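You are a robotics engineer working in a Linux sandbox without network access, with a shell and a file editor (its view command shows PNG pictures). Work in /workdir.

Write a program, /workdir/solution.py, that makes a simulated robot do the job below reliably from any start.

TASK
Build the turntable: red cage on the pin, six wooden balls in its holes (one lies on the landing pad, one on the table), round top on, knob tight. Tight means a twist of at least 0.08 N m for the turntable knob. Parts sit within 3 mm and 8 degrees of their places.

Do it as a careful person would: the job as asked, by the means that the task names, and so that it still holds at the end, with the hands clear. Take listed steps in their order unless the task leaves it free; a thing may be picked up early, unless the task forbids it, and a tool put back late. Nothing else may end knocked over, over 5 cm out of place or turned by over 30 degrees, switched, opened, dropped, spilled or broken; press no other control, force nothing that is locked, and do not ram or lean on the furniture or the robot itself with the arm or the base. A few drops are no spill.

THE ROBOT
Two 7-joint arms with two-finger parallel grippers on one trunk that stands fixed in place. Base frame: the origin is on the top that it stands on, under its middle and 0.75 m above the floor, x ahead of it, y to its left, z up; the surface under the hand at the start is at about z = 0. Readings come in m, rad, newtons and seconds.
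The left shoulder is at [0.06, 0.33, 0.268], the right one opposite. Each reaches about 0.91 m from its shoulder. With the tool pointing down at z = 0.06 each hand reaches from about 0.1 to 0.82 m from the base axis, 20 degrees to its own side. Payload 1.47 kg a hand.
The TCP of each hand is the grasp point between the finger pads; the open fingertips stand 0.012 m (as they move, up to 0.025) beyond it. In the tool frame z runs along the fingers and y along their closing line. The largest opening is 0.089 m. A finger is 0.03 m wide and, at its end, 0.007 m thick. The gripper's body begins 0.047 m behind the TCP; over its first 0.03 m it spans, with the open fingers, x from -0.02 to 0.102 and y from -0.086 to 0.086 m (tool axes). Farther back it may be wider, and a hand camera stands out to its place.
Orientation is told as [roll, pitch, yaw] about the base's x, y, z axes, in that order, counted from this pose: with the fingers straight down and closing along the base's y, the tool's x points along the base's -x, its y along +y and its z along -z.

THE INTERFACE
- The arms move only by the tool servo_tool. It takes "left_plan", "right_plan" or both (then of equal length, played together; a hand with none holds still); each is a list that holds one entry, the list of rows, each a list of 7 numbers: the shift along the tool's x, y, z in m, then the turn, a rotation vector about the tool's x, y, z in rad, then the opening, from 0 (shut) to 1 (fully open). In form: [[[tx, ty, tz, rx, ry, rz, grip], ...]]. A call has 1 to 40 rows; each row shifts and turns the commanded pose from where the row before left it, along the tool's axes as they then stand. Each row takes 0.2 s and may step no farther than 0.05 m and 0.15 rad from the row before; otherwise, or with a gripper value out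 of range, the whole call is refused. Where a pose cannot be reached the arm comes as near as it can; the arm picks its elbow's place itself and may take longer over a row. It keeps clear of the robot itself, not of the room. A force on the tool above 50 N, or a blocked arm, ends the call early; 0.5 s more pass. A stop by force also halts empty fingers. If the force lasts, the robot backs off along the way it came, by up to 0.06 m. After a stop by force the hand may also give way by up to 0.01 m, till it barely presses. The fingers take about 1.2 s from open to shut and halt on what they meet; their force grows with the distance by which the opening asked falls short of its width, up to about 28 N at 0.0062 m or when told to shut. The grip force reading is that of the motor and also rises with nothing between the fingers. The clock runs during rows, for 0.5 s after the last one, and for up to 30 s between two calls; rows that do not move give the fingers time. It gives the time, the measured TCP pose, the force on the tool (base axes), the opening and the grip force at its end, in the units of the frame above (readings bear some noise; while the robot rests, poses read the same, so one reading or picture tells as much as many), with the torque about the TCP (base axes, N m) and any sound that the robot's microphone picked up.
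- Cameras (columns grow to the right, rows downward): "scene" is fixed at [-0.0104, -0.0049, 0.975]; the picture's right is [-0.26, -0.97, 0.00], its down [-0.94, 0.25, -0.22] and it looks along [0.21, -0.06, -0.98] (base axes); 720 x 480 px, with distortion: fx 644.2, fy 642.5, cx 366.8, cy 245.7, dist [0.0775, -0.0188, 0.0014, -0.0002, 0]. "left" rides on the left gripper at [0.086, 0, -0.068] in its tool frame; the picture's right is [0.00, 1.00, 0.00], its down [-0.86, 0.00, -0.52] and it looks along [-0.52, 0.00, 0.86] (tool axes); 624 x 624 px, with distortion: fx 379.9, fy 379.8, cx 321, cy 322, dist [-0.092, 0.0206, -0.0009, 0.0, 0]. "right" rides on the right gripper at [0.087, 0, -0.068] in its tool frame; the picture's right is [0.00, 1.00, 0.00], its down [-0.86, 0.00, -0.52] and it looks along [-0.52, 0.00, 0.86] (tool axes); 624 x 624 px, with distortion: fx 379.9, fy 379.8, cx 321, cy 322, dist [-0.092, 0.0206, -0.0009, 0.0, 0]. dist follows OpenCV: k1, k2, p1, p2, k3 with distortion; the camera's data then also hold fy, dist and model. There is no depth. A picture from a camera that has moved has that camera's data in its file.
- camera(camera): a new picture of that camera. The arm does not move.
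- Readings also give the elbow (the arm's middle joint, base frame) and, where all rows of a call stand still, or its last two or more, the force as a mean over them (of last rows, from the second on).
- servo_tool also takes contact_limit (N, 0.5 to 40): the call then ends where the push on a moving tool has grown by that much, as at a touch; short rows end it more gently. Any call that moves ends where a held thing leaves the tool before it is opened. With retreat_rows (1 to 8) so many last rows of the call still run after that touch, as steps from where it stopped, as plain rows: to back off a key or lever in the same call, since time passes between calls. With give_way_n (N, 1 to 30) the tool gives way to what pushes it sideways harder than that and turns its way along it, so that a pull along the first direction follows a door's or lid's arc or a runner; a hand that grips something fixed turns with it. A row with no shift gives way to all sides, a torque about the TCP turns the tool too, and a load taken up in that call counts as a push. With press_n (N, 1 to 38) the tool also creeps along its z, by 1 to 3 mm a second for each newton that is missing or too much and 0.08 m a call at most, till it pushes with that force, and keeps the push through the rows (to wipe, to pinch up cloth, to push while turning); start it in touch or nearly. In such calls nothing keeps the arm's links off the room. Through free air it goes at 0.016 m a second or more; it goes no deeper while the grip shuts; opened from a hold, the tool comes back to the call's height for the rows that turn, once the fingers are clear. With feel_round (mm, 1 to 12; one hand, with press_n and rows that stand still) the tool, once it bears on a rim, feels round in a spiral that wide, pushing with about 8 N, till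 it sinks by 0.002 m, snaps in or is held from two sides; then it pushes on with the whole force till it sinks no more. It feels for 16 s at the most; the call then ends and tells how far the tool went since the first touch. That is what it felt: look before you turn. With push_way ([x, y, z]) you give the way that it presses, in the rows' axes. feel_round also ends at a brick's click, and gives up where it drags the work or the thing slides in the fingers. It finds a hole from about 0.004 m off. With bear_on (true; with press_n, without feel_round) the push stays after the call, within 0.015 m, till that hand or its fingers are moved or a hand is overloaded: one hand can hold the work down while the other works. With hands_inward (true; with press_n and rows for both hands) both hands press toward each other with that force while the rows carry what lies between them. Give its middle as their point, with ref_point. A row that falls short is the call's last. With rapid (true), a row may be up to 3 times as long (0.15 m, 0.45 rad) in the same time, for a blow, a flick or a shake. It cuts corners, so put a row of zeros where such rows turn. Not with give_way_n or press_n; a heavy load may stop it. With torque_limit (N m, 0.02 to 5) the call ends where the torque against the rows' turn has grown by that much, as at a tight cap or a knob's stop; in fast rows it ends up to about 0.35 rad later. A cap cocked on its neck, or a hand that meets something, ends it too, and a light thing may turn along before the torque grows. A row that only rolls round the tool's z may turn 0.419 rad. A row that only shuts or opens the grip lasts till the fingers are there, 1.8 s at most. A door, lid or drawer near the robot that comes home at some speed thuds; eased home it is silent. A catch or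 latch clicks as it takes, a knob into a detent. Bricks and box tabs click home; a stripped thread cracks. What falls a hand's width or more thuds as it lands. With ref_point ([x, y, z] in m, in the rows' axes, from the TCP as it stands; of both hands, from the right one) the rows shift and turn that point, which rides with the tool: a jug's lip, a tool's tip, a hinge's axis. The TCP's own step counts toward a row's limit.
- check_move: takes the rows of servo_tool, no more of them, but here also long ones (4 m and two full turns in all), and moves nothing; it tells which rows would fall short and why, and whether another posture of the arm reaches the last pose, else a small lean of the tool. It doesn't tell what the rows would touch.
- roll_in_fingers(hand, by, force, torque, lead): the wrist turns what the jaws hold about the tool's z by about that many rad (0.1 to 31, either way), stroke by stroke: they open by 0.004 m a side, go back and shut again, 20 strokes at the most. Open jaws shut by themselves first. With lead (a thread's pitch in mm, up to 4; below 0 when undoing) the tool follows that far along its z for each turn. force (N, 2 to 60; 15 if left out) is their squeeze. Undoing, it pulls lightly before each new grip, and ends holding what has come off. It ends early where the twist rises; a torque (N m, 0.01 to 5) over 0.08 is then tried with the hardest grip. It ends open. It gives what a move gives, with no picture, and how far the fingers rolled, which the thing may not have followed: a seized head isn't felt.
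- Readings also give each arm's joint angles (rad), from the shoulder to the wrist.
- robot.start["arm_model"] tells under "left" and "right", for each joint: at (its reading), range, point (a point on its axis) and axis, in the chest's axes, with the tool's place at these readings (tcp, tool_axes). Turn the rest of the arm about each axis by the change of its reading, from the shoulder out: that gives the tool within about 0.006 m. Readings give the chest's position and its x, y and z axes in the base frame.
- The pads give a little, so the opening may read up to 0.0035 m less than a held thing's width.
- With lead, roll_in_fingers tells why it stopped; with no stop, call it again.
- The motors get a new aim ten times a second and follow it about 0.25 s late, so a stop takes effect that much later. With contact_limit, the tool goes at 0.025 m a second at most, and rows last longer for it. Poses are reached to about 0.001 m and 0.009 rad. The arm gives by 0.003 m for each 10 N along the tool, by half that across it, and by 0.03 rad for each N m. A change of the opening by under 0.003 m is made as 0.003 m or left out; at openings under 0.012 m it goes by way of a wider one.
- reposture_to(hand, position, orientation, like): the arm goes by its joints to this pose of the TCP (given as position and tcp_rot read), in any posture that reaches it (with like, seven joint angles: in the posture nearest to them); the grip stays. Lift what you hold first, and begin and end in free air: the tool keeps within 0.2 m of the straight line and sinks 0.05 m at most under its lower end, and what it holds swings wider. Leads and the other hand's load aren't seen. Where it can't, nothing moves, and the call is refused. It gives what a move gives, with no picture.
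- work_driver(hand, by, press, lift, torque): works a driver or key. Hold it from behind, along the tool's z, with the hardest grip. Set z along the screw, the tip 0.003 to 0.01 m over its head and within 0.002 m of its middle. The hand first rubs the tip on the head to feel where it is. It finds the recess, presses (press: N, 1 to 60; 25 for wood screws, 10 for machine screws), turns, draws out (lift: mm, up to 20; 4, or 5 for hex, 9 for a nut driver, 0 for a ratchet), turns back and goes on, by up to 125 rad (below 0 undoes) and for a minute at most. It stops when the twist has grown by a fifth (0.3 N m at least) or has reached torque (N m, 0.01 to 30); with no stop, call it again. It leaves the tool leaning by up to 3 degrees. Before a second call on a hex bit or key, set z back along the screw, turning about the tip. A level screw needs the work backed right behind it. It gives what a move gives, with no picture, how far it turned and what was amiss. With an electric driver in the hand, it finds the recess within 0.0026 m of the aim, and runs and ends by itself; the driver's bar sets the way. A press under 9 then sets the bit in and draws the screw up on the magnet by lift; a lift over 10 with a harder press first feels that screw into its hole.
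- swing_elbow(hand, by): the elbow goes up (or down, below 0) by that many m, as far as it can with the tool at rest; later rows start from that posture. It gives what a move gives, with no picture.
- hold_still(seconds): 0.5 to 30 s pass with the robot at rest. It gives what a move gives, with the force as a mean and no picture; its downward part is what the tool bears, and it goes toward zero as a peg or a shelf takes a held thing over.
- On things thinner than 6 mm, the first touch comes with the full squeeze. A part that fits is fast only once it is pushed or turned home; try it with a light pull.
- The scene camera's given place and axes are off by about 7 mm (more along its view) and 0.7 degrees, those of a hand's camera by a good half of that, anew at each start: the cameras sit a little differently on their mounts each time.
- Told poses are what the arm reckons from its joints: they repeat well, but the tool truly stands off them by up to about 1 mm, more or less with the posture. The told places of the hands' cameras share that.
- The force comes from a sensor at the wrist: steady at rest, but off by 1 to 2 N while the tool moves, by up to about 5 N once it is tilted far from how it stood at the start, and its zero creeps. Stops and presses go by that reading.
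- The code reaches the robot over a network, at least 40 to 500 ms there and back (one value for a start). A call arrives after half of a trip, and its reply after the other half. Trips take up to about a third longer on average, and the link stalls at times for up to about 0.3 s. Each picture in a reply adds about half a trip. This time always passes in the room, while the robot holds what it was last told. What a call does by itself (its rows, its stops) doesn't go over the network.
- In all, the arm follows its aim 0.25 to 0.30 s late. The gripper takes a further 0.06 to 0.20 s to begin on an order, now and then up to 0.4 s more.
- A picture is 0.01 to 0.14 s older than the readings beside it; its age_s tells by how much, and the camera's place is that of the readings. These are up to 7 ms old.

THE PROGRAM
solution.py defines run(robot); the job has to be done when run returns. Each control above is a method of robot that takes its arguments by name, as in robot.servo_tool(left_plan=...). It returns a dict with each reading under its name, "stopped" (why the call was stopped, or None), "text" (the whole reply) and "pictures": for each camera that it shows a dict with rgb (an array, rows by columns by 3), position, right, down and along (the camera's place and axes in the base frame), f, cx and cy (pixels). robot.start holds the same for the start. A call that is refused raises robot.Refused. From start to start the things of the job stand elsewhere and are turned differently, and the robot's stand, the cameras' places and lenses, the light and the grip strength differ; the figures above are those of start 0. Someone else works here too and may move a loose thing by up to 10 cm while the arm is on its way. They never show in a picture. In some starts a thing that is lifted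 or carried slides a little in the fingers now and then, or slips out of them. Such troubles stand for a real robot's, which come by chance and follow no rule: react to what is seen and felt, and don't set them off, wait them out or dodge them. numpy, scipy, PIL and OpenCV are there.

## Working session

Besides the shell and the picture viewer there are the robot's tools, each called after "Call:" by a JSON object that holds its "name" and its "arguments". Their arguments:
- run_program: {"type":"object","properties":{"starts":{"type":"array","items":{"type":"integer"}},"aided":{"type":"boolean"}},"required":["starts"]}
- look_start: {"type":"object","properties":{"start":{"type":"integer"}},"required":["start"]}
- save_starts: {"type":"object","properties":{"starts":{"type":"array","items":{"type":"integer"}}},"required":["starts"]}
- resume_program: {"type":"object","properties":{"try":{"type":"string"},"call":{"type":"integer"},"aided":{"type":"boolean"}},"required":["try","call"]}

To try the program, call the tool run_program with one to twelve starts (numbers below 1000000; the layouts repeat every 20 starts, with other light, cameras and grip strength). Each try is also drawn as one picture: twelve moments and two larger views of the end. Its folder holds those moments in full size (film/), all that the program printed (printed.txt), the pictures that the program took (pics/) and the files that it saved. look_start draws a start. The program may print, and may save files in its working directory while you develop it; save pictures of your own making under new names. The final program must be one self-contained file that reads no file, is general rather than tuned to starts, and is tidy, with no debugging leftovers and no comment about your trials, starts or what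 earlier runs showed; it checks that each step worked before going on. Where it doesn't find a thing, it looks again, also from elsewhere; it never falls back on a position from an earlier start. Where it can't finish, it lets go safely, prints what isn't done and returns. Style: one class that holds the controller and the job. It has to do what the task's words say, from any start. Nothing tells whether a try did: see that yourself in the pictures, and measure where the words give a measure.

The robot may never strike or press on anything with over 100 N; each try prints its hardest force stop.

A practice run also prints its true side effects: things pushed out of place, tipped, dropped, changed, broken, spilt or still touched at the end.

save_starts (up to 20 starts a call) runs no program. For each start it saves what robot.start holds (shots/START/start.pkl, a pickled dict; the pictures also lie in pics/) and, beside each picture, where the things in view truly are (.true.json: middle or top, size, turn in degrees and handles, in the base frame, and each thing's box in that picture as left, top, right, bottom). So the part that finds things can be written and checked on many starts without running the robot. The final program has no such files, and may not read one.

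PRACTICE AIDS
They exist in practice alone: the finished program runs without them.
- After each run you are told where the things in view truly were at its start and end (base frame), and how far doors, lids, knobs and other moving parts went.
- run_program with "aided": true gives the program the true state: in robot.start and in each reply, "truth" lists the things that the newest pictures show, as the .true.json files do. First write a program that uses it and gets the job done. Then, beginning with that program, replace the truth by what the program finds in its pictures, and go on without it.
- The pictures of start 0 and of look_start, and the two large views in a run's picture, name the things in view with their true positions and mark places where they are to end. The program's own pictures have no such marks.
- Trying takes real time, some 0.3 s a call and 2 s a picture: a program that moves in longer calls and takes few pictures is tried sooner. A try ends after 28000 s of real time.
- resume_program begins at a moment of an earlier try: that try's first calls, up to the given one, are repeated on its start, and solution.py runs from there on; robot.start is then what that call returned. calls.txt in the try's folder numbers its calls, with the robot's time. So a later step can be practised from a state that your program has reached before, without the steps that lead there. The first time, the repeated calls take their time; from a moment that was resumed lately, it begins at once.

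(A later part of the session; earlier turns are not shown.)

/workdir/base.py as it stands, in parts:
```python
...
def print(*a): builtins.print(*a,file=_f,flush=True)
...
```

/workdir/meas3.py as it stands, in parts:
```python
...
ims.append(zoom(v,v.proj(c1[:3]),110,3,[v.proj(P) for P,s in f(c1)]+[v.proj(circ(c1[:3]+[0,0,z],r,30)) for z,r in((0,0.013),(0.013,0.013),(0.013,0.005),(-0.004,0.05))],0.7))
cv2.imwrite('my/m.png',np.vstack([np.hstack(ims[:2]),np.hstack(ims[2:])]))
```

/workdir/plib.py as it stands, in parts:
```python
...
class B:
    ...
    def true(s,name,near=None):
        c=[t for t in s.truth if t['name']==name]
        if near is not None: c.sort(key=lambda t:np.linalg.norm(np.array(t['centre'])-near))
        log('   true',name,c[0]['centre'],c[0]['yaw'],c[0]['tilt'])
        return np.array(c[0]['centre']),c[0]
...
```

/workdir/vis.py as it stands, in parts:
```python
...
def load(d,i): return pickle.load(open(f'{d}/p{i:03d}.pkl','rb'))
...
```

```bash
cd /workdir; cat > ev.py <<'EOF'
import sys,glob,pickle,numpy as np
from scipy.spatial.transform import Rotation as Rot
N={'ball cage','wooden ball','round top','turntable knob'}
for d in sys.argv[1:]:
    print(d); g=None
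    for f in sorted(glob.glob(d+'/p*.pkl')):
        p=pickle.load(open(f,'rb')); h=p['cam']
        if h=='scene': continue
        P=np.array(p[h+'_position']); R=Rot.from_euler('xyz',p[h+'_tcp_rot']).as_matrix()@np.diag([-1,1,-1])
        t=min([t for t in p['truth'] if t['name'] in N],key=lambda t:np.linalg.norm(t['centre']-P-R[:,2]*0.022))
        o=R.T@(t['centre']-P)*1000
        if 'gripped' in p['tag']: g=o
        if 'held' in p['tag'] and (np.linalg.norm(o-g)>1.8 or (t['tilt']>1 and 'wooden' not in t['name'])): print('  ',f[-8:-4],p['tag'],np.round(g,1),np.round(o,1),t['tilt'],p[h+'_width'])
        if ('far' in p['tag'] or 'near' in p['tag']) and np.linalg.norm((t['centre']-P-R[:,2]*0.022)[:2])>0.003: print('  moved',f[-8:-4],p['tag'],np.round(o,1))
EOF
python3 ev.py runs/007*; grep -h STOP runs/007*/log.txt | cut -c1-200
```

```text
runs/007_start14
runs/007_start15
   p018 ball held [-0.3  0.  19. ] [-0.3  0.3 16.5] 101 0.0188
   p043 ball held [-0.3 -0.6 18.6] [-0.3 -0.1 14. ] 98 0.0188
runs/007_start23
runs/007_start4
   p018 ball held [ 0.  -0.5 18.8] [-0.8  1.1 17.9] 101 0.0188
runs/007_start8
   p043 ball held [ 0.5 -0.1 19.2] [ 0.7  0.5 17.1] 97 0.0188
t=56.5 l [0.3108, -0.1405, 0.0747] e [ 0.8 -0.5  0. ] [0.0, 0.002, 0.0] F [0.2, 0.1, 0.6] T [-0.02, 0.02, 0.02] w 0.0276 27.5 STOP stopped in row 29 (left hand): the force on the tool changed by as mu
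t=195.8 r [0.311, -0.1392, 0.0882] e [-0.   0.8 -0. ] [-0.003, -0.001, 0.15] F [-0.9, -0.7, 1.3] T [0.03, -0.03, 0.01] w 0.0356 28.0 STOP stopped in row 20 (right hand): the force on the tool changed 
t=223.0 l [0.3099, -0.1401, 0.1135] e [-0.1 -0.1  0. ] [0.001, -0.004, -2.483] F [-0.9, -0.6, -0.6] T [0.0, 0.05, 0.02] w 0.028 28.1 STOP stopped in row 10 (left hand): the force on the tool changed b
t=215.4 l [0.3094, -0.1897, 0.1085] e [-0.6  0.3  0. ] [-0.002, 0.0, -2.482] F [0.0, -0.6, -0.2] T [0.05, -0.04, 0.01] w 0.0276 28.0 STOP stopped in row 13 (left hand): the force on the tool changed b
t=205.8 l [0.3097, -0.14, 0.1103] e [-0.3 -0.   0. ] [-0.003, 0.002, -2.48] F [0.0, 0.5, 0.4] T [0.0, 0.04, 0.01] w 0.028 27.9 STOP stopped in row 13 (left hand): the force on the tool changed by as m
t=230.3 l [0.3095, -0.1397, 0.1153] e [-0.5  0.3  0. ] [0.0, 0.002, -2.485] F [-0.1, 0.5, 0.3] T [-0.08, 0.0, 0.01] w 0.028 28.1 STOP stopped in row 8 (left hand): the force on the tool changed by as 
t=207.2 l [0.2601, -0.1894, 0.1092] e [0.1 0.6 0. ] [0.002, 0.0, -2.485] F [0.4, -0.2, 0.7] T [0.0, 0.03, -0.01] w 0.0277 24.7 STOP stopped in row 14 (left hand): the force on the tool changed by as m
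```

```bash
cd /workdir && cat > part_vision.py <<'EOF'
"""Builds the turntable: cage on the pin, six balls in its holes, round top on, knob tight.

Every part is found by fitting its round outlines to the edges in the hand cameras' pictures.
A part's state is [x, y, z, slope of its axis along x, slope along y, turn about its axis].
A tool pose is (position, matrix whose columns are the tool's axes). Units: m, rad, N.
"""
from types import SimpleNamespace

import cv2
import numpy as np
from scipy.ndimage import map_coordinates
from scipy.optimize import least_squares
from scipy.spatial.transform import Rotation

UP = np.array([0.0, 0.0, 1.0])

# The parts. A disc's origin is the middle of its upper face, a ball's or the knob's its centre.
BALL_RADIUS = 0.0095
HOLE_CIRCLE = 0.035
PIN_TIP = 0.049

# Colour steps from the inside of an outline to its outside; the best row counts.
WOOD = np.array([[0.8, 0.5, -0.3], [-0.3, 0.3, 0.9]])
RED = np.array([[0.7, -0.9, 0.0]])
LIGHT = np.array([[0.6, 0.6, 0.6]])
ANY = np.vstack([LIGHT, WOOD, RED, -LIGHT, -WOOD, -RED])

# Outlines: (radius, height over the origin, side, colour step, number of the cage's hole).
# Side 1 shows only on the half that faces the camera, -1 only on the far half, 0 all round.
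OUTLINES = {
    "stand": [(0.056, 0.0, 0, WOOD, None), (0.0336, 0.0, 0, LIGHT, None),
              (0.0365, 0.0, 0, -LIGHT, None)],
    "rim": [(0.056, 0.0, 0, WOOD, None)],
    "cage": [(0.05, 0.0, -1, RED, None), (0.05, -0.004, 1, RED, None)]
    + [(0.0105, height, side, -RED, hole)
       for hole in range(6) for height, side in ((0.0, 1), (-0.004, -1))],
    "top": [(0.054, 0.0, 0, WOOD, None), (0.0055, 0.012, 0, -LIGHT, None)],
    "knob": [(0.0133, 0.008, -1, -LIGHT, None), (0.0133, -0.008, 1, -LIGHT, None)],
    "ball": [(BALL_RADIUS, 0.0, 0, ANY, None)],
}


def unit(vector):
    return vector / np.maximum(np.linalg.norm(vector, axis=-1, keepdims=True), 1e-12)


def heading(angle):
    return np.stack([np.cos(angle), np.sin(angle), np.zeros_like(angle)], axis=-1)


def gap(a, b):
    """Distance between two places, seen from above."""
    return np.linalg.norm(np.asarray(a)[..., :2] - np.asarray(b)[..., :2], axis=-1)


def upright(point):
    """The state of a part that stands level at this point."""
    return np.r_[point[:3], 0.0, 0.0, 0.0]


def axis_of(state):
    return unit(np.concatenate([state[..., 3:5], np.ones_like(state[..., :1])], axis=-1))


def make_view(picture, mount):
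    """A picture with its camera; mount is the camera's shift and turn from its told place."""
    left, _, right = np.linalg.svd(np.array([picture[k] for k in ("right", "down", "along")]).T)
    return SimpleNamespace(
        rgb=cv2.GaussianBlur(np.asarray(picture["rgb"], np.float32), (0, 0), 0.8),
        told_place=np.array(picture["position"], float), told_axes=left @ right, mount=mount,
        focal=np.array([picture["f"], picture.get("fy", picture["f"])]),
        centre=np.array([picture["cx"], picture["cy"]]),
        dist=np.array(picture.get("dist", np.zeros(5)), float), grain={})


def eye(view):
    return view.told_place + view.told_axes @ view.mount[:3]


def project(view, points):
    """The pixels of points in the base frame; those far out of view land outside the picture."""
    local = (points - eye(view)) @ view.told_axes @ Rotation.from_rotvec(view.mount[3:]).as_matrix()
    x, y = (np.clip(local[..., i] / np.maximum(local[..., 2], 1e-3), -1.3, 1.3) for i in (0, 1))
    k1, k2, p1, p2, k3 = view.dist
    r2 = x * x + y * y
    radial = 1 + r2 * (k1 + r2 * (k2 + r2 * k3))
    bent = [x * radial + 2 * p1 * x * y + p2 * (r2 + 2 * x * x),
            y * radial + 2 * p2 * x * y + p1 * (r2 + 2 * y * y)]
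    return np.stack(bent, axis=-1) * view.focal + view.centre


def in_picture(view, pixels, margin=3):
    return np.all((pixels > margin) & (pixels < np.array(view.rgb.shape[1::-1]) - 1 - margin), -1)


def sample(image, pixels):
    where = [pixels[..., 1], pixels[..., 0]]
    return np.stack([map_coordinates(image[..., i], where, order=1, mode="nearest")
                     for i in range(image.shape[2])], axis=-1)


def outline(view, kind, state, count=48):
    """Pixels [..., outline, point], outward normals and visibility of a part's outlines."""
    middle = state[..., None, :3]
    axis = unit(eye(view) - middle) if kind == "ball" else axis_of(state)[..., None, :]
    second = unit(np.cross(axis, [1.0, 0.0, 0.0]))
    first = np.cross(second, axis)
    angles = np.linspace(0, 2 * np.pi, count, endpoint=False)[:, None]
    outward = np.cos(angles) * first + np.sin(angles) * second
    circles, shown = [], []
    for radius, height, side, _, hole in OUTLINES[kind]:
        points = middle + height * axis + radius * outward
        if hole is not None:
            angle = state[..., None, 5:] + hole * np.pi / 3
            points = points + HOLE_CIRCLE * (np.cos(angle) * first + np.sin(angle) * second)
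        circles.append(points)
        shown.append(side * np.sum(outward * (eye(view) - points), axis=-1) >= 0)
    pixels = project(view, np.stack(circles, axis=-3))
    along = unit(np.roll(pixels, -1, axis=-2) - np.roll(pixels, 1, axis=-2))
    normals = np.stack([-along[..., 1], along[..., 0]], axis=-1)
    return pixels, normals, np.stack(shown, axis=-2)


def edge_grain(view, blur):
    """Per pixel the doubled direction of the colour edge, of length near 1 on any clear edge."""
    if blur not in view.grain:
        image = cv2.GaussianBlur(np.sqrt(view.rgb + 8), (0, 0), blur)
        dy, dx = np.gradient(image, axis=(0, 1))
        xx, yy, xy = (dx * dx).sum(-1), (dy * dy).sum(-1), (dx * dy).sum(-1)
        view.grain[blur] = np.dstack([xx - yy, 2 * xy]) / (xx + yy + 0.015 / blur)[..., None]
    return view.grain[blur]


def outline_score(view, kind, states, blur):
    """For each state, how well edges run along its outlines: up to 1."""
    scores = []
    for batch in np.array_split(states, len(states) // 2000 + 1):
        pixels, normals, shown = outline(view, kind, batch, 24)
        grain = sample(edge_grain(view, blur), pixels)
        x, y = normals[..., 0], normals[..., 1]
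        agree = (x * x - y * y) * grain[..., 0] + 2 * x * y * grain[..., 1]
        scores.append((agree * shown * in_picture(view, pixels)).sum((1, 2)) / shown.sum((1, 2)))
    return np.concatenate(scores)


def find_edges(view, kind, state, reach):
    """The strongest fitting edge within reach pixels across each point of the outlines."""
    pixels, normals, shown = outline(view, kind, state)
    steps = np.arange(-reach - 1.5, reach + 1.6, 0.5)
    colours = sample(view.rgb, pixels[..., None, :] + normals[..., None, :] * steps[:, None])
    falls = colours[..., :-4, :] - colours[..., 4:, :]
    strength = np.stack([(fall @ line[3].T).max(-1) for fall, line in zip(falls, OUTLINES[kind])])
    best = strength[..., 1:-1].argmax(-1)[..., None] + 1
    before, peak, after = (np.take_along_axis(strength, best + i, -1)[..., 0] for i in (-1, 0, 1))
    bend = np.minimum(before - 2 * peak + after, -1e-6)
    offset = steps[best[..., 0] + 2] + np.clip(0.25 * (before - after) / bend, -0.5, 0.5)
    found = shown & in_picture(view, pixels) & (peak > np.maximum(3.0, np.maximum(before, after)))
    return SimpleNamespace(pixels=pixels + normals * offset[..., None], normals=normals,
                           shown=shown, found=found, offset=offset)


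def misfit(views, kind, state, edges):
    return np.concatenate([((outline(view, kind, state)[0] - e.pixels) * e.normals).sum(-1)[e.found]
                           for view, e in zip(views, edges)])


def support(view, kind, state):
    """The share of a part's visible outlines that lies on edges of the right colours."""
    edges = find_edges(view, kind, state, 3)
    slack = max(1.2, 0.0006 * view.focal[0] / np.linalg.norm(eye(view) - state[:3]))
    return (edges.found & (abs(edges.offset) < slack)).sum() / edges.shown.sum()


def fit(views, kind, guess, spread, reaches, mount_spread=np.zeros(6)):
    """The state near guess that suits the edges. With mount_spread it also adjusts the mount."""
    mount = views[0].mount
    start, spread = np.r_[guess, mount], np.r_[spread, mount_spread]
    free = np.diag(spread)[spread > 0]

    def state_at(change):
        values = start + change @ free
        mount[:] = values[6:]
        return values[:6]

    change = np.zeros(len(free))
    for reach in reaches:
        edges = [find_edges(view, kind, state_at(change), reach) for view in views]
        change = least_squares(lambda c: np.r_[misfit(views, kind, state_at(c), edges), 0.3 * c],
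                               change, loss="cauchy", f_scale=0.2 * reach, max_nfev=15).x
    return state_at(change)


def varied(state, *ways):
    """All states made by adding to state one row of each list of changes."""
    states = state[None]
    for changes in ways:
        states = (states[:, None] + changes[None]).reshape(-1, 6)
    return states


def shifts(direction, reach, step):
    """Changes of a state along a direction, which may leave out the state's last entries."""
    count = int(round(reach / step))
    return np.arange(-count, count + 1)[:, None] * step * np.pad(direction, (0, 6 - len(direction)))
EOF
cat > t1.py <<'EOF'
from part_vision import *
import pickle,glob,time,sys
np.set_printoptions(suppress=True,linewidth=200,precision=2)
def loadall(d): return [pickle.load(open(f,'rb')) for f in sorted(glob.glob(d+'/p*.pkl'))]
def calib(P):
    cage=[t for t in P[0]['truth'] if t['name']=='ball cage'][0]['centre']
    M={};S={}
    for h in('left','right'):
        m=np.zeros(6); vs=[make_view(p['pic'],m) for p in P if p['tag']=='cal' and p['cam']==h]
        s=upright(np.array([cage[0],cage[1]-0.238,0.038]))
        ms=np.r_[[0.004]*3,[0.007]*3]
        s=fit(vs,'rim',s,[.01,.01,0,0,0,0],(24,12,5),ms)
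        s=fit(vs,'stand',s,[.01,.01,.001,0,0,0],(3,2),ms)
        M[h]=m;S[h]=s
        if __name__=='__main__': print(h,m*1000,(s[:3]-[cage[0],cage[1]-0.238,0.038])*1000,np.array([support(v,'stand',s) for v in vs]))
    return M,S
if __name__=='__main__':
  for d in ['runs/005_start3']+sorted(glob.glob('runs/007*')):
    P=loadall(d); t=time.time(); M,S=calib(P); pickle.dump((M,S),open(d+'/cal.pk','wb'))
    # cage dims
    vs=[make_view(p['pic'],M['left']) for p in P if p['tag'] in('ball cage far','ball cage near')]
    c=[t for t in P[0]['truth'] if t['name']=='ball cage'][0]['centre']
    out=[]
    for th in (0.003,0.0035,0.004,0.0045,0.005):
      for r in (0.0102,0.0105,0.0108):
        OUTLINES['cage']=[(0.05, 0.0, -1, RED, None), (0.05, -th, 1, RED, None)]+[(r, height, side, -RED, hole) for hole in range(6) for height, side in ((0.0, 1), (-th, -1))]
        s=fit(vs,'cage',np.r_[c[:2],0.015,0,0,np.radians(-78)],[.005,.005,.005,.1,.1,.1],(5,2))
        e=misfit(vs,'cage',s,[find_edges(v,'cage',s,2) for v in vs]); out.append((np.mean(np.minimum(abs(e),0.7)),th,r,(s[:5]-np.r_[c[:2],0,0,0])*1000))
    print('   ',min(out,key=lambda o:o[0]))
EOF
python3 t1.py
```

```text
left [-2.65 -1.85 -4.84 -0.43  4.84  0.15] [-1.03  0.06  1.29] [1.   0.97 1.   1.  ]
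right [ 6.65  1.29 -0.21 -2.7   4.17  0.22] [1.14 0.18 0.43] [1.   1.   1.   0.98]
    (np.float64(0.3008037557987708), 0.0045, 0.0102, array([-0.46,  0.28, 14.03,  3.81,  4.05]))
left [-0.12 -5.9  -5.4  -3.84  3.07  0.12] [ 0.39 -0.    1.61] [1.   0.96 1.   1.  ]
right [ 2.34 -3.53 -5.65 -9.14  4.28 -6.64] [-0.55 -0.98  0.89] [1.   1.   1.   0.99]
    (np.float64(0.28509866666654343), 0.0045, 0.0102, array([ 0.54, -0.01, 13.79, -0.9 ,  0.22]))
left [ 0.66  0.05  5.25  0.25  8.53 -5.6 ] [ 0.59 -0.7   0.36] [1.   0.97 1.   1.  ]
right [-0.69  1.04 -4.94 -0.93  4.61 -4.55] [-1.07 -0.96  0.39] [1.   1.   1.   0.99]
    (np.float64(0.3916023114843798), 0.005, 0.0102, array([ 0.79, -1.24, 13.75,  5.95,  5.16]))
left [ 0.49 -0.23 -7.08  8.24 11.1  -1.68] [-0.09  0.54  1.13] [1.   0.97 1.   1.  ]
right [ 1.36  0.91 -0.83  6.54 11.2  -1.61] [-0.75 -1.73  0.11] [1.   1.   1.   0.99]
    (np.float64(0.32313379618820504), 0.005, 0.0102, array([ 0.52,  0.6 , 13.78,  2.95, -2.22]))
left [-0.94 -4.13 -8.14 -2.97 -1.98  0.25] [ 0.4  -0.19  0.91] [1.   0.96 1.   1.  ]
right [  1.1    0.69  -6.75  -2.2    6.15 -11.65] [0.37 0.57 1.06] [1.   1.   1.   0.99]
    (np.float64(0.4043069635248459), 0.005, 0.0102, array([ 0.46, -0.35, 13.49,  3.31, -0.41]))
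left [ 0.21 -0.13 -1.37  2.35  2.72 -0.47] [ 0.41 -0.69  1.25] [1.   0.97 1.   1.  ]
right [ 0.01  0.61  0.15 -5.99  5.15  3.34] [-0.87  0.2  -0.16] [1.   1.   1.   0.99]
    (np.float64(0.3818543639848169), 0.005, 0.0102, array([ 0.5 , -0.76, 13.73,  3.75,  1.49]))
```

```bash
cd /workdir && cat > t2.py <<'EOF'
from t1 import *
D=['runs/005_start3']+sorted(glob.glob('runs/007*'))
def sc(vs,k,s0,sp):
    s=fit(vs,k,s0,sp,(5,2,2)); e=misfit(vs,k,s,[find_edges(v,k,s,2) for v in vs]); return round(float(np.mean(np.minimum(abs(e),1))),3),(s-s0)[:5]*1000
for d in D:
    P=loadall(d); M,S=pickle.load(open(d+'/cal.pk','rb'))
    tr=lambda n:np.array([t for t in P[0]['truth'] if t['name']==n][0]['centre'])
    g=lambda n,h:[make_view(p['pic'],M[h]) for p in P if p['tag'] in(n+' far',n+' near')]
    vs=g('ball cage','left'); out=[]
    for th in (0.004,0.0045,0.005,0.0055):
      for r in (0.0100,0.0102,0.0104):
        OUTLINES['cage']=[(0.05, 0.0, -1, RED, None), (0.05, -th, 1, RED, None)]+[(r, height, side, -RED, hole) for hole in range(6) for height, side in ((0.0, 1), (-th, -1))]
        out.append((*sc(vs,'cage',np.r_[tr('ball cage'),0,0,np.radians(-78)],[.005,.005,.005,.1,.1,.1]),th,r))
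    print('cage',min(out,key=lambda o:o[0]))
    vs=g('turntable knob','left'); out=[]
    for r1 in (0.0127,0.013,0.0133):
      for r2 in (0.0127,0.013,0.0133):
        OUTLINES['knob']=[(r1, 0.008, -1, -LIGHT, None), (r2, -0.008, 1, -LIGHT, None)]
        out.append((*sc(vs,'knob',upright(tr('turntable knob')),[.005,.005,.005,0,0,0]),r1,r2))
    print('   knob',min(out,key=lambda o:o[0]),out[4])
    print('      top',sc(g('round top','right'),'top',upright(tr('round top')-UP*0.003),[.005,.005,.005,.1,.1,0]))
EOF
python3 t2.py
```

```text
cage (0.267, array([-0.6 ,  0.32,  0.95,  2.59,  3.76]), 0.004, 0.01)
   knob (0.516, array([ 0.61,  0.32, -1.21,  0.  ,  0.  ]), 0.013, 0.0133) (0.53, array([ 0.1 ,  0.19, -0.71,  0.  ,  0.  ]), 0.013, 0.013)
      top (0.252, array([ 0.62,  0.57,  0.23, -0.84, -2.39]))
cage (0.26, array([ 0.4 ,  0.03,  0.7 , -2.56,  0.06]), 0.004, 0.01)
   knob (0.514, array([-0.33, -0.29,  1.98,  0.  ,  0.  ]), 0.013, 0.013) (0.514, array([-0.33, -0.29,  1.98,  0.  ,  0.  ]), 0.013, 0.013)
      top (0.262, array([-0.43, -0.44,  0.61,  2.65,  1.06]))
cage (0.416, array([ 0.74, -1.25,  0.57,  3.49,  2.01]), 0.0045, 0.01)
   knob (0.606, array([ 0.9 , -0.67, -0.19,  0.  ,  0.  ]), 0.0133, 0.0133) (0.651, array([ 1.06, -1.34, -1.43,  0.  ,  0.  ]), 0.013, 0.013)
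      top (0.244, array([-1.17, -0.22,  0.25, -1.27,  0.35]))
cage (0.281, array([ 0.39,  0.66,  0.69,  1.51, -2.57]), 0.0045, 0.01)
   knob (0.516, array([-0.13,  0.02,  1.29,  0.  ,  0.  ]), 0.0127, 0.0127) (0.537, array([0.68, 0.32, 0.06, 0.  , 0.  ]), 0.013, 0.013)
      top (0.256, array([-0.56, -1.19,  0.23,  4.74, -0.79]))
cage (0.378, array([ 0.31, -0.24,  0.58,  0.2 , -0.93]), 0.005, 0.01)
   knob (0.541, array([0.92, 0.11, 0.23, 0.  , 0.  ]), 0.013, 0.0133) (0.585, array([0.24, 0.  , 0.87, 0.  , 0.  ]), 0.013, 0.013)
      top (0.369, array([ 0.47,  1.01,  0.7 , -2.78, -1.88]))
cage (0.343, array([ 0.37, -0.71,  0.61,  2.  ,  0.34]), 0.0045, 0.01)
   knob (0.5, array([ 0.81, -0.26, -0.45,  0.  ,  0.  ]), 0.0127, 0.0127) (0.533, array([ 1.7 , -0.28, -1.8 ,  0.  ,  0.  ]), 0.013, 0.013)
      top (0.328, array([-1.04,  0.77, -0.17,  1.15, -2.46]))
```

Call:
{"name": "save_starts", "arguments": {"starts": [20,21,22,24,25,26,27,28,29,30,31,32,33,34,35,36,37,38,39,43]}}

```text
shots/20: start.pkl, pics/000_scene.true.json, pics/000_right.true.json, pics/000_left.true.json
shots/21: start.pkl, pics/000_scene.true.json, pics/000_right.true.json, pics/000_left.true.json
shots/22: start.pkl, pics/000_scene.true.json, pics/000_right.true.json, pics/000_left.true.json
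shots/24: start.pkl, pics/000_scene.true.json, pics/000_right.true.json, pics/000_left.true.json
shots/25: start.pkl, pics/000_scene.true.json, pics/000_right.true.json, pics/000_left.true.json
shots/26: start.pkl, pics/000_scene.true.json, pics/000_right.true.json, pics/000_left.true.json
shots/27: start.pkl, pics/000_scene.true.json, pics/000_right.true.json, pics/000_left.true.json
shots/28: start.pkl, pics/000_scene.true.json, pics/000_right.true.json, pics/000_left.true.json
shots/29: start.pkl, pics/000_scene.true.json, pics/000_right.true.json, pics/000_left.true.json
shots/30: start.pkl, pics/000_scene.true.json, pics/000_right.true.json, pics/000_left.true.json
shots/31: start.pkl, pics/000_scene.true.json, pics/000_right.true.json, pics/000_left.true.json
shots/32: start.pkl, pics/000_scene.true.json, pics/000_right.true.json, pics/000_left.true.json
shots/33: start.pkl, pics/000_scene.true.json, pics/000_right.true.json, pics/000_left.true.json
shots/34: start.pkl, pics/000_scene.true.json, pics/000_right.true.json, pics/000_left.true.json
shots/35: start.pkl, pics/000_scene.true.json, pics/000_right.true.json, pics/000_left.true.json
shots/36: start.pkl, pics/000_scene.true.json, pics/000_right.true.json, pics/000_left.true.json
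shots/37: start.pkl, pics/000_scene.true.json, pics/000_right.true.json, pics/000_left.true.json
shots/38: start.pkl, pics/000_scene.true.json, pics/000_right.true.json, pics/000_left.true.json
shots/39: start.pkl, pics/000_scene.true.json, pics/000_right.true.json, pics/000_left.true.json
shots/43: start.pkl, pics/000_scene.true.json, pics/000_right.true.json, pics/000_left.true.json
```

```bash
cd /workdir && sed -i 's/(0.05, -0.004, 1, RED/(0.05, -0.0043, 1, RED/; s/(0.0105, height/(0.0101, height/; s/((0.0, 1), (-0.004, -1))/((0.0, 1), (-0.0043, -1))/; s/0.0133/0.013/g' part_vision.py && cat > data.py <<'EOF'
import pickle,glob,json,os,numpy as np
KN={'ball cage':'cage','wooden ball':'ball','round top':'top','turntable knob':'knob'}
def starts(cams=('left','right')):
    for d in sorted(glob.glob('shots/*'),key=lambda s:int(s[6:])):
        s=pickle.load(open(d+'/start.pkl','rb'))
        T=json.load(open(d+'/pics/000_scene.true.json'))['things']
        tr=[(KN[t['name']],np.array(t['centre'])) for t in T if t['name'] in KN]
        tr.append(('stand',np.array([tr[0][1][0],tr[0][1][1]-0.238,0.038])))
        for c in cams: yield d,c,s['pictures'][c],tr
EOF
cat > t3.py <<'EOF'
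from part_vision import *
from data import *
np.set_printoptions(suppress=True,linewidth=200,precision=2)
C={}
for d,c,pic,tr in starts():
    v=make_view(pic,np.zeros(6))
    cg=tr[0][1]
    for k,p in tr+[('mat',cg+[0.06,-0.05,-0.009]),('mat',cg+[0.065,-0.32,-0.009]),('table',cg+[0.1,-0.02,-0.013]),('table',cg+[0.02,-0.56,-0.013]),('case',cg+[0.19,0.14,0.09])]:
        px=project(v,p)
        if not in_picture(v,px,15) or px[1]>370: continue
        if k in('ball','knob'):
            S=varied(upright(p),shifts([1,0],0.012,0.001),shifts([0,1],0.012,0.001)); sc=outline_score(v,k,S,0.7); p=S[sc.argmax()][:3]
            if k=='ball': k+='pad' if p[2]>0.02 else 'tab' if p[2]<0.012 else ''
            C.setdefault(k+'score',[]).append([sc.max()])
        r={'cage':0.019,'top':0.038,'stand':0.025}.get(k,0.005)
        q=project(v,p+r*heading(np.arange(12)*0.52))
        if not in_picture(v,q).all(): continue
        col=np.median(sample(v.rgb,q),0)
        C.setdefault(k,[]).append([col.max(),col[1]/col[0],col[2]/col[0]])
for k,v in C.items():
    print(k,len(v),*np.percentile(v,[0,5,50,95,100],axis=0).T)
EOF
python3 t3.py
```

```text
cage 47 [105.04 116.99 181.22 227.97 250.39] [0.23 0.25 0.31 0.36 0.41] [0.19 0.21 0.28 0.35 0.39]
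ballscore 203 [0.53 0.58 0.72 0.9  0.94]
ball 203 [ 36.73 118.25 170.12 237.38 253.78] [0.71 0.78 0.83 0.88 0.97] [0.49 0.52 0.59 0.69 0.86]
ballpadscore 79 [0.51 0.63 0.79 0.86 0.88]
ballpad 79 [102.23 121.97 151.98 198.13 210.81] [0.74 0.76 0.81 0.85 0.92] [0.48 0.51 0.56 0.63 0.76]
balltabscore 31 [0.66 0.69 0.79 0.89 0.92]
balltab 31 [148.56 158.57 210.76 252.26 254.55] [0.78 0.8  0.84 0.94 1.  ] [0.52 0.53 0.6  0.72 0.86]
knobscore 71 [0.59 0.66 0.79 0.85 0.91]
knob 71 [23.21 26.38 37.55 55.49 71.87] [0.89 0.93 0.99 1.06 1.13] [0.81 0.87 0.97 1.1  1.28]
mat 113 [ 59.99  73.72 107.37 142.36 164.57] [1.08 1.11 1.17 1.23 1.32] [1.09 1.13 1.25 1.4  1.65]
table 87 [111.48 126.23 171.99 242.21 254.86] [0.55 0.57 0.6  0.65 0.73] [0.12 0.14 0.18 0.22 0.26]
case 39 [19.24 25.29 33.64 45.13 48.36] [0.9  0.92 0.97 1.04 1.09] [0.78 0.84 0.92 1.05 1.09]
stand 28 [122.26 125.94 151.01 189.16 191.18] [0.77 0.78 0.82 0.87 0.88] [0.46 0.5  0.55 0.62 0.63]
top 13 [215.55 217.36 238.56 254.67 254.69] [0.81 0.84 0.89 1.   1.  ] [0.54 0.57 0.68 0.84 0.86]
```

```bash
cd /workdir && cat >> part_vision.py <<'EOF'


def has_colour(kind, colours):
    red, green, blue = np.moveaxis(colours + 1.0, -1, 0)
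    if kind == "cage":
        return (green < 0.52 * red) & (blue > 0.55 * green)
    if kind == "knob":
        return (colours.max(-1) < 105) & (green > 0.72 * red) & (green < 1.2 * red) & (blue > 0.55 * red)
    pale = (green > 0.68 * red) & (green < 1.03 * red) & (blue > 0.38 * red)
    return pale & ((blue < 0.86 * red) | (red > 240))


def face_share(view, kind, states):
    """For each state, the share of the part's face that has the part's colour."""
    radii = np.array(FACE_RADII[kind])[:, None, None]
    ring = (radii * heading(np.arange(8) * np.pi / 4)).reshape(-1, 3)
    pixels = project(view, states[..., None, :3] + ring)
    return (has_colour(kind, sample(view.rgb, pixels)) & in_picture(view, pixels)).mean(-1)


def candidates(view, kind, around, reach, height=None):
    """Where a part of this kind seems to lie within reach of a place: (score, state), best first."""
    height = USUAL_HEIGHT[kind] if height is None else height
    blur = 0.7 if kind in ("ball", "knob") else 3.0
    step = (1.0 + blur) * (eye(view)[2] - height) / view.focal[0]
    states = varied(upright([*around[:2], height]), shifts([1, 0], reach, step), shifts([0, 1], reach, step))
    states = states[in_picture(view, project(view, states[:, :3]))]
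    states = states[unit(eye(view) - states[:, :3])[:, 2] > 0.6]
    states = states[face_share(view, kind, states) > 0.7]
    if not len(states):
        return []
    scores, found = outline_score(view, "disc" if kind == "top" else "rim" if kind == "stand" else "red disc" if kind == "cage" else kind, states, blur), []
    while len(found) < 12 and scores.max() > 0.3:
        best = scores.argmax()
        found.append((scores[best], states[best]))
        scores[gap(states, states[best]) < 1.7 * OUTLINES[kind][0][0]] = 0
    return found
EOF
python3 - <<'EOF'
s=open('/workdir/part_vision.py').read()
s=s.replace('''    "knob": [(0.013, 0.008''','''    "disc": [(0.054, 0.0, 0, WOOD, None)],
    "red disc": [(0.05, 0.0, 0, RED, None)],
    "knob": [(0.013, 0.008''')
s=s.replace('''

def unit(vector)''','''FACE_RADII = {"stand": (0.025, 0.045), "cage": (0.01, 0.02), "top": (0.03, 0.043),
              "knob": (0.004, 0.009), "ball": (0.005,)}
USUAL_HEIGHT = {"stand": 0.0385, "cage": 0.013, "top": 0.014, "knob": 0.012, "ball": 0.016}


def unit(vector)''',1)
open('/workdir/part_vision.py','w').write(s)
EOF
cat > t4.py <<'EOF'
from part_vision import *
from data import *
import time,sys
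np.set_printoptions(suppress=True,linewidth=200,precision=2)
C={}; crops={}; t0=time.time(); n=0
for d,c,pic,tr in starts(sys.argv[1:]):
    v=make_view(pic,np.zeros(6)); n+=1
    for kind in USUAL_HEIGHT:
        cs=candidates(v,kind,eye(v) if c!='scene' else [0.3,0],0.4 if c!='scene' else 0.6)
        tol=0.014 if kind in('ball','knob') and c!='scene' else 0.025
        for k,p in tr:
            if k!=kind: continue
            px=outline(v,k,upright(p))[0]
            if not in_picture(v,px,8).all() or (c!='scene' and px[...,1].max()>375): continue
            s=max([s for s,q in cs if gap(q,p)<tol]+[0]); C.setdefault(kind,[]).append(s)
            if s<0.45: print('weak',d,c,k,p,s)
        for s,q in cs:
            if not any(k==kind and gap(q,p)<tol for k,p in tr):
                C.setdefault(kind+' false',[]).append(s)
                w=40 if kind in('ball','knob') else 180
                im=cv2.resize(cv2.getRectSubPix(pic['rgb'][:,:,::-1].copy(),(w,w),tuple(map(float,project(v,q[:3])))),(80,80)); cv2.putText(im,'%.2f'%s,(2,12),0,0.4,(0,255,0)); crops.setdefault(kind,[]).append((s,im))
print((time.time()-t0)/n)
for k,v in sorted(C.items()): print(k,len(v),np.percentile(v,[0,5,50,95,100]))
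rows=[]
for k,v in crops.items():
    v=[im for s,im in sorted(v,key=lambda a:-a[0])[:16]]; v+=[v[0]*0]*(16-len(v)); rows.append(np.hstack(v))
cv2.imwrite('my/m.png',np.vstack(rows)); print(list(crops))
EOF
python3 t4.py left right
```

```text
weak shots/1 right ball [0.51 0.03 0.03] 0
weak shots/5 left ball [ 0.49 -0.01  0.03] 0.4201612977111742
weak shots/10 left ball [0.48 0.03 0.03] 0
weak shots/12 left ball [0.52 0.02 0.03] 0
weak shots/14 left ball [0.47 0.05 0.03] 0
weak shots/15 left ball [ 0.48 -0.08  0.03] 0
weak shots/16 left ball [0.47 0.03 0.03] 0
weak shots/18 left ball [ 0.43 -0.05  0.03] 0
weak shots/21 left ball [0.51 0.03 0.03] 0
weak shots/22 left ball [ 0.49 -0.02  0.03] 0
weak shots/25 left ball [ 0.26 -0.04  0.01] 0
weak shots/25 left ball [ 0.49 -0.01  0.03] 0
weak shots/27 left ball [0.42 0.01 0.03] 0
weak shots/29 left ball [0.51 0.02 0.03] 0
weak shots/32 left ball [0.52 0.02 0.03] 0
weak shots/33 left ball [0.43 0.01 0.03] 0
weak shots/43 left ball [0.49 0.01 0.03] 0.38648507876252247
2.189084479212761
ball 307 [0.   0.4  0.74 0.89 0.92]
ball false 656 [0.33 0.4  0.49 0.78 0.99]
cage 27 [0.95 0.96 0.97 0.98 0.98]
knob 70 [0.57 0.64 0.77 0.85 0.9 ]
knob false 673 [0.3  0.31 0.48 0.6  0.64]
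stand 18 [0.97 0.97 0.98 0.99 0.99]
stand false 196 [0.3  0.34 0.51 0.71 0.85]
top 7 [0.95 0.95 0.97 0.98 0.98]
top false 246 [0.3  0.32 0.5  0.63 0.93]
['stand', 'top', 'knob', 'ball']
```

View /workdir/my/m.png

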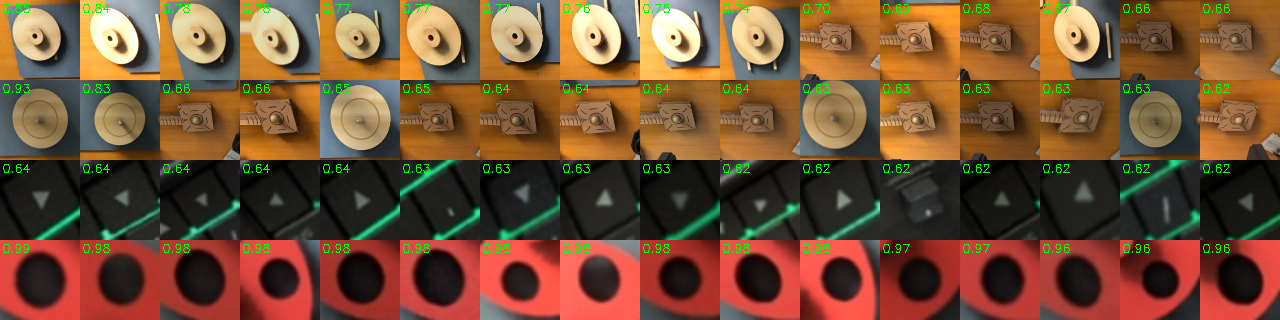

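```bash
cd /workdir && python3 - <<'EOF'
s=open('part_vision.py').read()
s=s[:s.index('def has_colour')]
s=s.replace('''    "rim": [(0.056, 0.0, 0, WOOD, None)],
''','''    "stand rim": [(0.056, 0.0, 0, WOOD, None)],
    "stand front": [(0.056, 0.0, 1, WOOD, None)],
''').replace('"disc":','"top rim":').replace('"red disc":','"cage rim":')
s+='''def has_colour(kind, colours):
    red, green, blue = np.moveaxis(colours + 1.0, -1, 0)
    if kind == "cage":
        return (green < 0.52 * red) & (blue > 0.55 * green)
    if kind == "knob":
        return (red < 110) & (green > 0.72 * red) & (green < 1.2 * red) & (blue > 0.55 * red)
    pale = (red > 50) & (green > 0.68 * red) & (green < 1.03 * red) & (blue > 0.38 * red)
    return pale & ((blue < 0.86 * red) | (red > 240))


def ring_colours(view, states, radii):
    """The colours on level rings round each state."""
    ring = (np.array(radii)[:, None, None] * heading(np.arange(8) * np.pi / 4)).reshape(-1, 3)
    return sample(view.rgb, project(view, states[..., None, :3] + ring))


def likeness(view, kind, states):
    """For each state, how much the picture looks like such a part there: up to 1."""
    fits = in_picture(view, project(view, states[:, :3]))
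    face = ring_colours(view, states[fits], FACE_RADII[kind])
    coloured = has_colour(kind, face).mean(-1) > 0.6
    if kind == "knob":
        around = ring_colours(view, states[fits], [0.022])
        coloured &= np.median(around.sum(-1), axis=-1) > 1.15 * np.median(face.sum(-1), axis=-1)
    fits[fits] = coloured
    scores = np.zeros(len(states))
    if kind in DISCS:
        scores[fits] = outline_score(view, kind + " rim", states[fits], 3.0)
    else:
        scores[fits] = outline_score(view, kind, states[fits], 0.7)
    return scores


def candidates(view, kind, around, reach):
    """The states at which a part of this kind seems to lie near a point, best first."""
    step = (4.0 if kind in DISCS else 1.5) * (eye(view)[2] - around[2]) / view.focal[0]
    states = varied(upright(around), shifts([1, 0], reach, step), shifts([0, 1], reach, step))
    scores, found = likeness(view, kind, states), []
    while len(found) < 25 and scores.max() > 0.3:
        found.append(states[scores.argmax()])
        scores[gap(states, found[-1]) < 1.5 * OUTLINES[kind][0][0]] = 0
    return found


def best_of(views, kind, states, blur=0.7):
    return states[sum(outline_score(view, kind, states, blur) for view in views).argmax()]


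def measure(views, kind, guess, depth):
    """The state and least support of a part that the first view shows at guess, give or take
    depth along the line of sight."""
    sight = guess[:3] - eye(views[0])
    pixel = np.linalg.norm(sight) / views[0].focal[0]
    if kind in DISCS:
        tilt = 0.0 if kind == "stand" else 0.2
        state = best_of(views, kind + " rim", varied(
            guess, shifts(unit(sight), depth, 0.004), shifts([1, 0], 3 * pixel, 3 * pixel),
            shifts([0, 1], 3 * pixel, 3 * pixel), shifts([0, 0, 0, 1], 2 * tilt, 0.13),
            shifts([0, 0, 0, 0, 1], 2 * tilt, 0.13)), 3.0)
        state = fit(views, kind + " rim", state, [0.01, 0.01, 0.01, tilt, tilt, 0], (6, 3))
        if kind == "cage":
            state = best_of(views, kind, varied(state, shifts([0, 0, 0, 0, 0, 1], 0.52, 0.04)), 1.5)
        state = fit(views, kind, state, [0.01, 0.01, 0.01, tilt, tilt, 0.2 * (kind == "cage")], (4, 2))
    else:
        state = best_of(views, kind, varied(
            guess, shifts(unit(sight), depth, 2 * pixel), shifts([1, 0], 2 * pixel, pixel),
            shifts([0, 1], 2 * pixel, pixel)))
        state = fit(views, kind, state, [0.003, 0.003, 0.003, 0, 0, 0], (2, 2))
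    return state, min(support(view, kind, state) for view in views)
'''
s=s.replace('FACE_RADII = ','DISCS = ("stand", "cage", "top")\nFACE_RADII = ')
open('part_vision.py','w').write(s)
EOF
cat > t5.py <<'EOF'
from t1 import *
from data import KN
D=['runs/005_start3']+sorted(glob.glob('runs/007*'))
rng=np.random.default_rng(0)
for d in D:
    P=loadall(d); M,S=pickle.load(open(d+'/cal.pk','rb')); o=[]; t0=time.time()
    for i,p in enumerate(P):
        if not p['tag'].endswith(' far'): continue
        n=p['tag'][:-4]; k=KN[n]; h=p['cam']
        c=min([np.array(t['centre']) for t in p['truth'] if t['name']==n],key=lambda c:gap(c,p[h+'_position']))-UP*0.003*(k=='top')
        vs=[make_view(q['pic'],M[h]) for q in P[i:i+2]]
        cs=candidates(vs[0],k,c+rng.normal(0,0.002,3),0.02)
        if not cs: o.append(k+' NONE'); continue
        s,sup=measure(vs,k,cs[0],0.012)
        o.append('%s%s %.2f'%(k[0],np.round((s[:3]-c)*1000,1),sup))
    print(' '.join(o),'%.1fs'%(time.time()-t0))
    # survey by two far views
    vs=[make_view(P[i]['pic'],M['left']) for i in (9,5)]
    for k in ('ball','knob'):
        tr=[np.array(t['centre']) for t in P[9]['truth'] if KN.get(t['name'])==k]; T=[];F=[]
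        for c in candidates(vs[0],k,np.r_[eye(vs[0])[:2],USUAL_HEIGHT[k]],0.25):
            s,sup=measure(vs,k,c,0.02); lk=min(likeness(v,k,s[None])[0] for v in vs)
            (T if min(gap(t,s) for t in tr)<0.005 else F).append((round(float(lk),2),round(float(sup),2)))
        print('    ',k,T,'FALSE',sorted(F)[::-1][:3])
EOF
python3 t5.py
```

```text
c[-0.5  0.3  1. ] 0.91 b[-1.6 -3.  -1.3] 0.35 b[ 1.2 -2.7 -7.4] 0.31 b[-0.9 -2.7 -3.1] 0.44 b[-0.3  0.5  0.5] 0.75 b[-0.7  0.2  0.3] 0.65 b[ 1.3  1.1 -4.5] 0.54 t[0.6 0.6 0.2] 0.84 k[ 0.1  0.2 -0.7] 0.71 1.9s
     ball [(0.57, 0.48), (0.62, 0.54), (0.64, 0.65), (0.65, 0.29), (0.62, 0.62)] FALSE [(0.44, 0.38), (0.38, 0.42), (0.35, 0.56)]
     knob [(0.72, 0.81)] FALSE [(0.37, 0.35), (0.3, 0.29), (0.0, 0.29)]
c[0.5 0.  0.8] 0.90 b[0.7 0.  0.6] 0.81 b[1.  0.1 0.1] 0.85 b[ 0.7 -0.   0.9] 0.83 b[0.2 0.1 1.4] 0.85 b[1.2 0.5 0.8] 0.77 b[ 1.2 -0.1 -0. ] 0.67 t[-0.4 -0.4  0.6] 0.89 k[-0.4 -0.3  2. ] 0.69 1.2s
     ball [(0.78, 0.56), (0.72, 0.75), (0.65, 0.56), (0.67, 0.77), (0.62, 0.62)] FALSE [(0.44, 0.23), (0.4, 0.42), (0.4, 0.33)]
     knob [(0.62, 0.65)] FALSE [(0.21, 0.29), (0.0, 0.38), (0.0, 0.33)]
c[ 0.7 -1.2  0.6] 0.85 b[ 2.  -3.8 -6.2] 0.40 b[ 0.3 -0.6  1.1] 0.77 b[  4.6  -4.6 -12.8] 0.35 b[ 0.7 -0.6  0.1] 0.85 b[ 1.3 -0.8  0. ] 0.71 b[ 2.8  0.1 -5.6] 0.54 t[-1.2 -0.2  0.3] 0.84 k[ 1.1 -1.3 -1.4] 0.58 1.5s
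     ball [(0.69, 0.54), (0.66, 0.69), (0.68, 0.65), (0.63, 0.5)] FALSE [(0.61, 0.15), (0.48, 0.44), (0.43, 0.46)]
     knob [(0.63, 0.77)] FALSE [(0.0, 0.35), (0.0, 0.33), (0.0, 0.29)]
c[0.4 0.6 0.6] 0.88 b[0.9 0.5 0.1] 0.77 b[ 0.3 -2.2 -1.1] 0.38 b[0.2 0.8 1.1] 0.75 b[0.1 0.8 1.3] 0.77 b[0.2 0.7 0.5] 0.81 b[ 0.3  0.6 -0.1] 0.56 t[-0.6 -1.2  0.2] 0.90 k[0.6 0.4 0.3] 0.73 1.5s
     ball [(0.55, 0.48), (0.43, 0.44), (0.6, 0.62), (0.64, 0.52), (0.45, 0.23)] FALSE [(0.39, 0.35), (0.38, 0.48), (0.37, 0.31)]
     knob [(0.56, 0.46)] FALSE [(0.29, 0.27), (0.28, 0.19), (0.0, 0.44)]
c[ 0.4 -0.4  0.3] 0.83 b[-0.1 -0.1  1.6] 0.81 b[-0.1 -0.1  1.6] 0.77 b[ 0.4 -0.1  1.2] 0.75 b[ 0.2 -0.   1.6] 0.77 b[0.1 0.2 0.9] 0.73 b[ 0.1 -0.1  0.4] 0.58 t[0.5 1.  0.7] 0.84 k[ 0.4 -0.   0.7] 0.56 1.8s
     ball [(0.64, 0.58), (0.67, 0.77), (0.57, 0.73), (0.6, 0.71), (0.57, 0.56)] FALSE [(0.45, 0.4), (0.4, 0.58), (0.37, 0.44)]
     knob [(0.59, 0.67)] FALSE [(0.0, 0.33), (0.0, 0.29), (0.0, 0.21)]
c[ 0.4 -0.8  0.6] 0.86 b[ 0.8 -0.8  0.6] 0.85 b[ 0.1 -0.6  1.8] 0.83 b[-0.  -0.4  2. ] 0.81 b[-0.1 -0.4  2.2] 0.77 b[ 1.4 -0.3  0.4] 0.81 b[ 0.1 -0.6  0.1] 0.83 t[-1.   0.8 -0.2] 0.83 k[ 0.2 -0.4  1.8] 0.40 1.2s
     ball [(0.0, 0.0), (0.79, 0.58), (0.74, 0.79), (0.7, 0.73), (0.6, 0.48), (0.63, 0.75)] FALSE [(0.45, 0.31), (0.41, 0.4), (0.4, 0.38)]
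     knob [(0.58, 0.27)] FALSE [(0.0, 0.31), (0.0, 0.31), (0.0, 0.31)]
```

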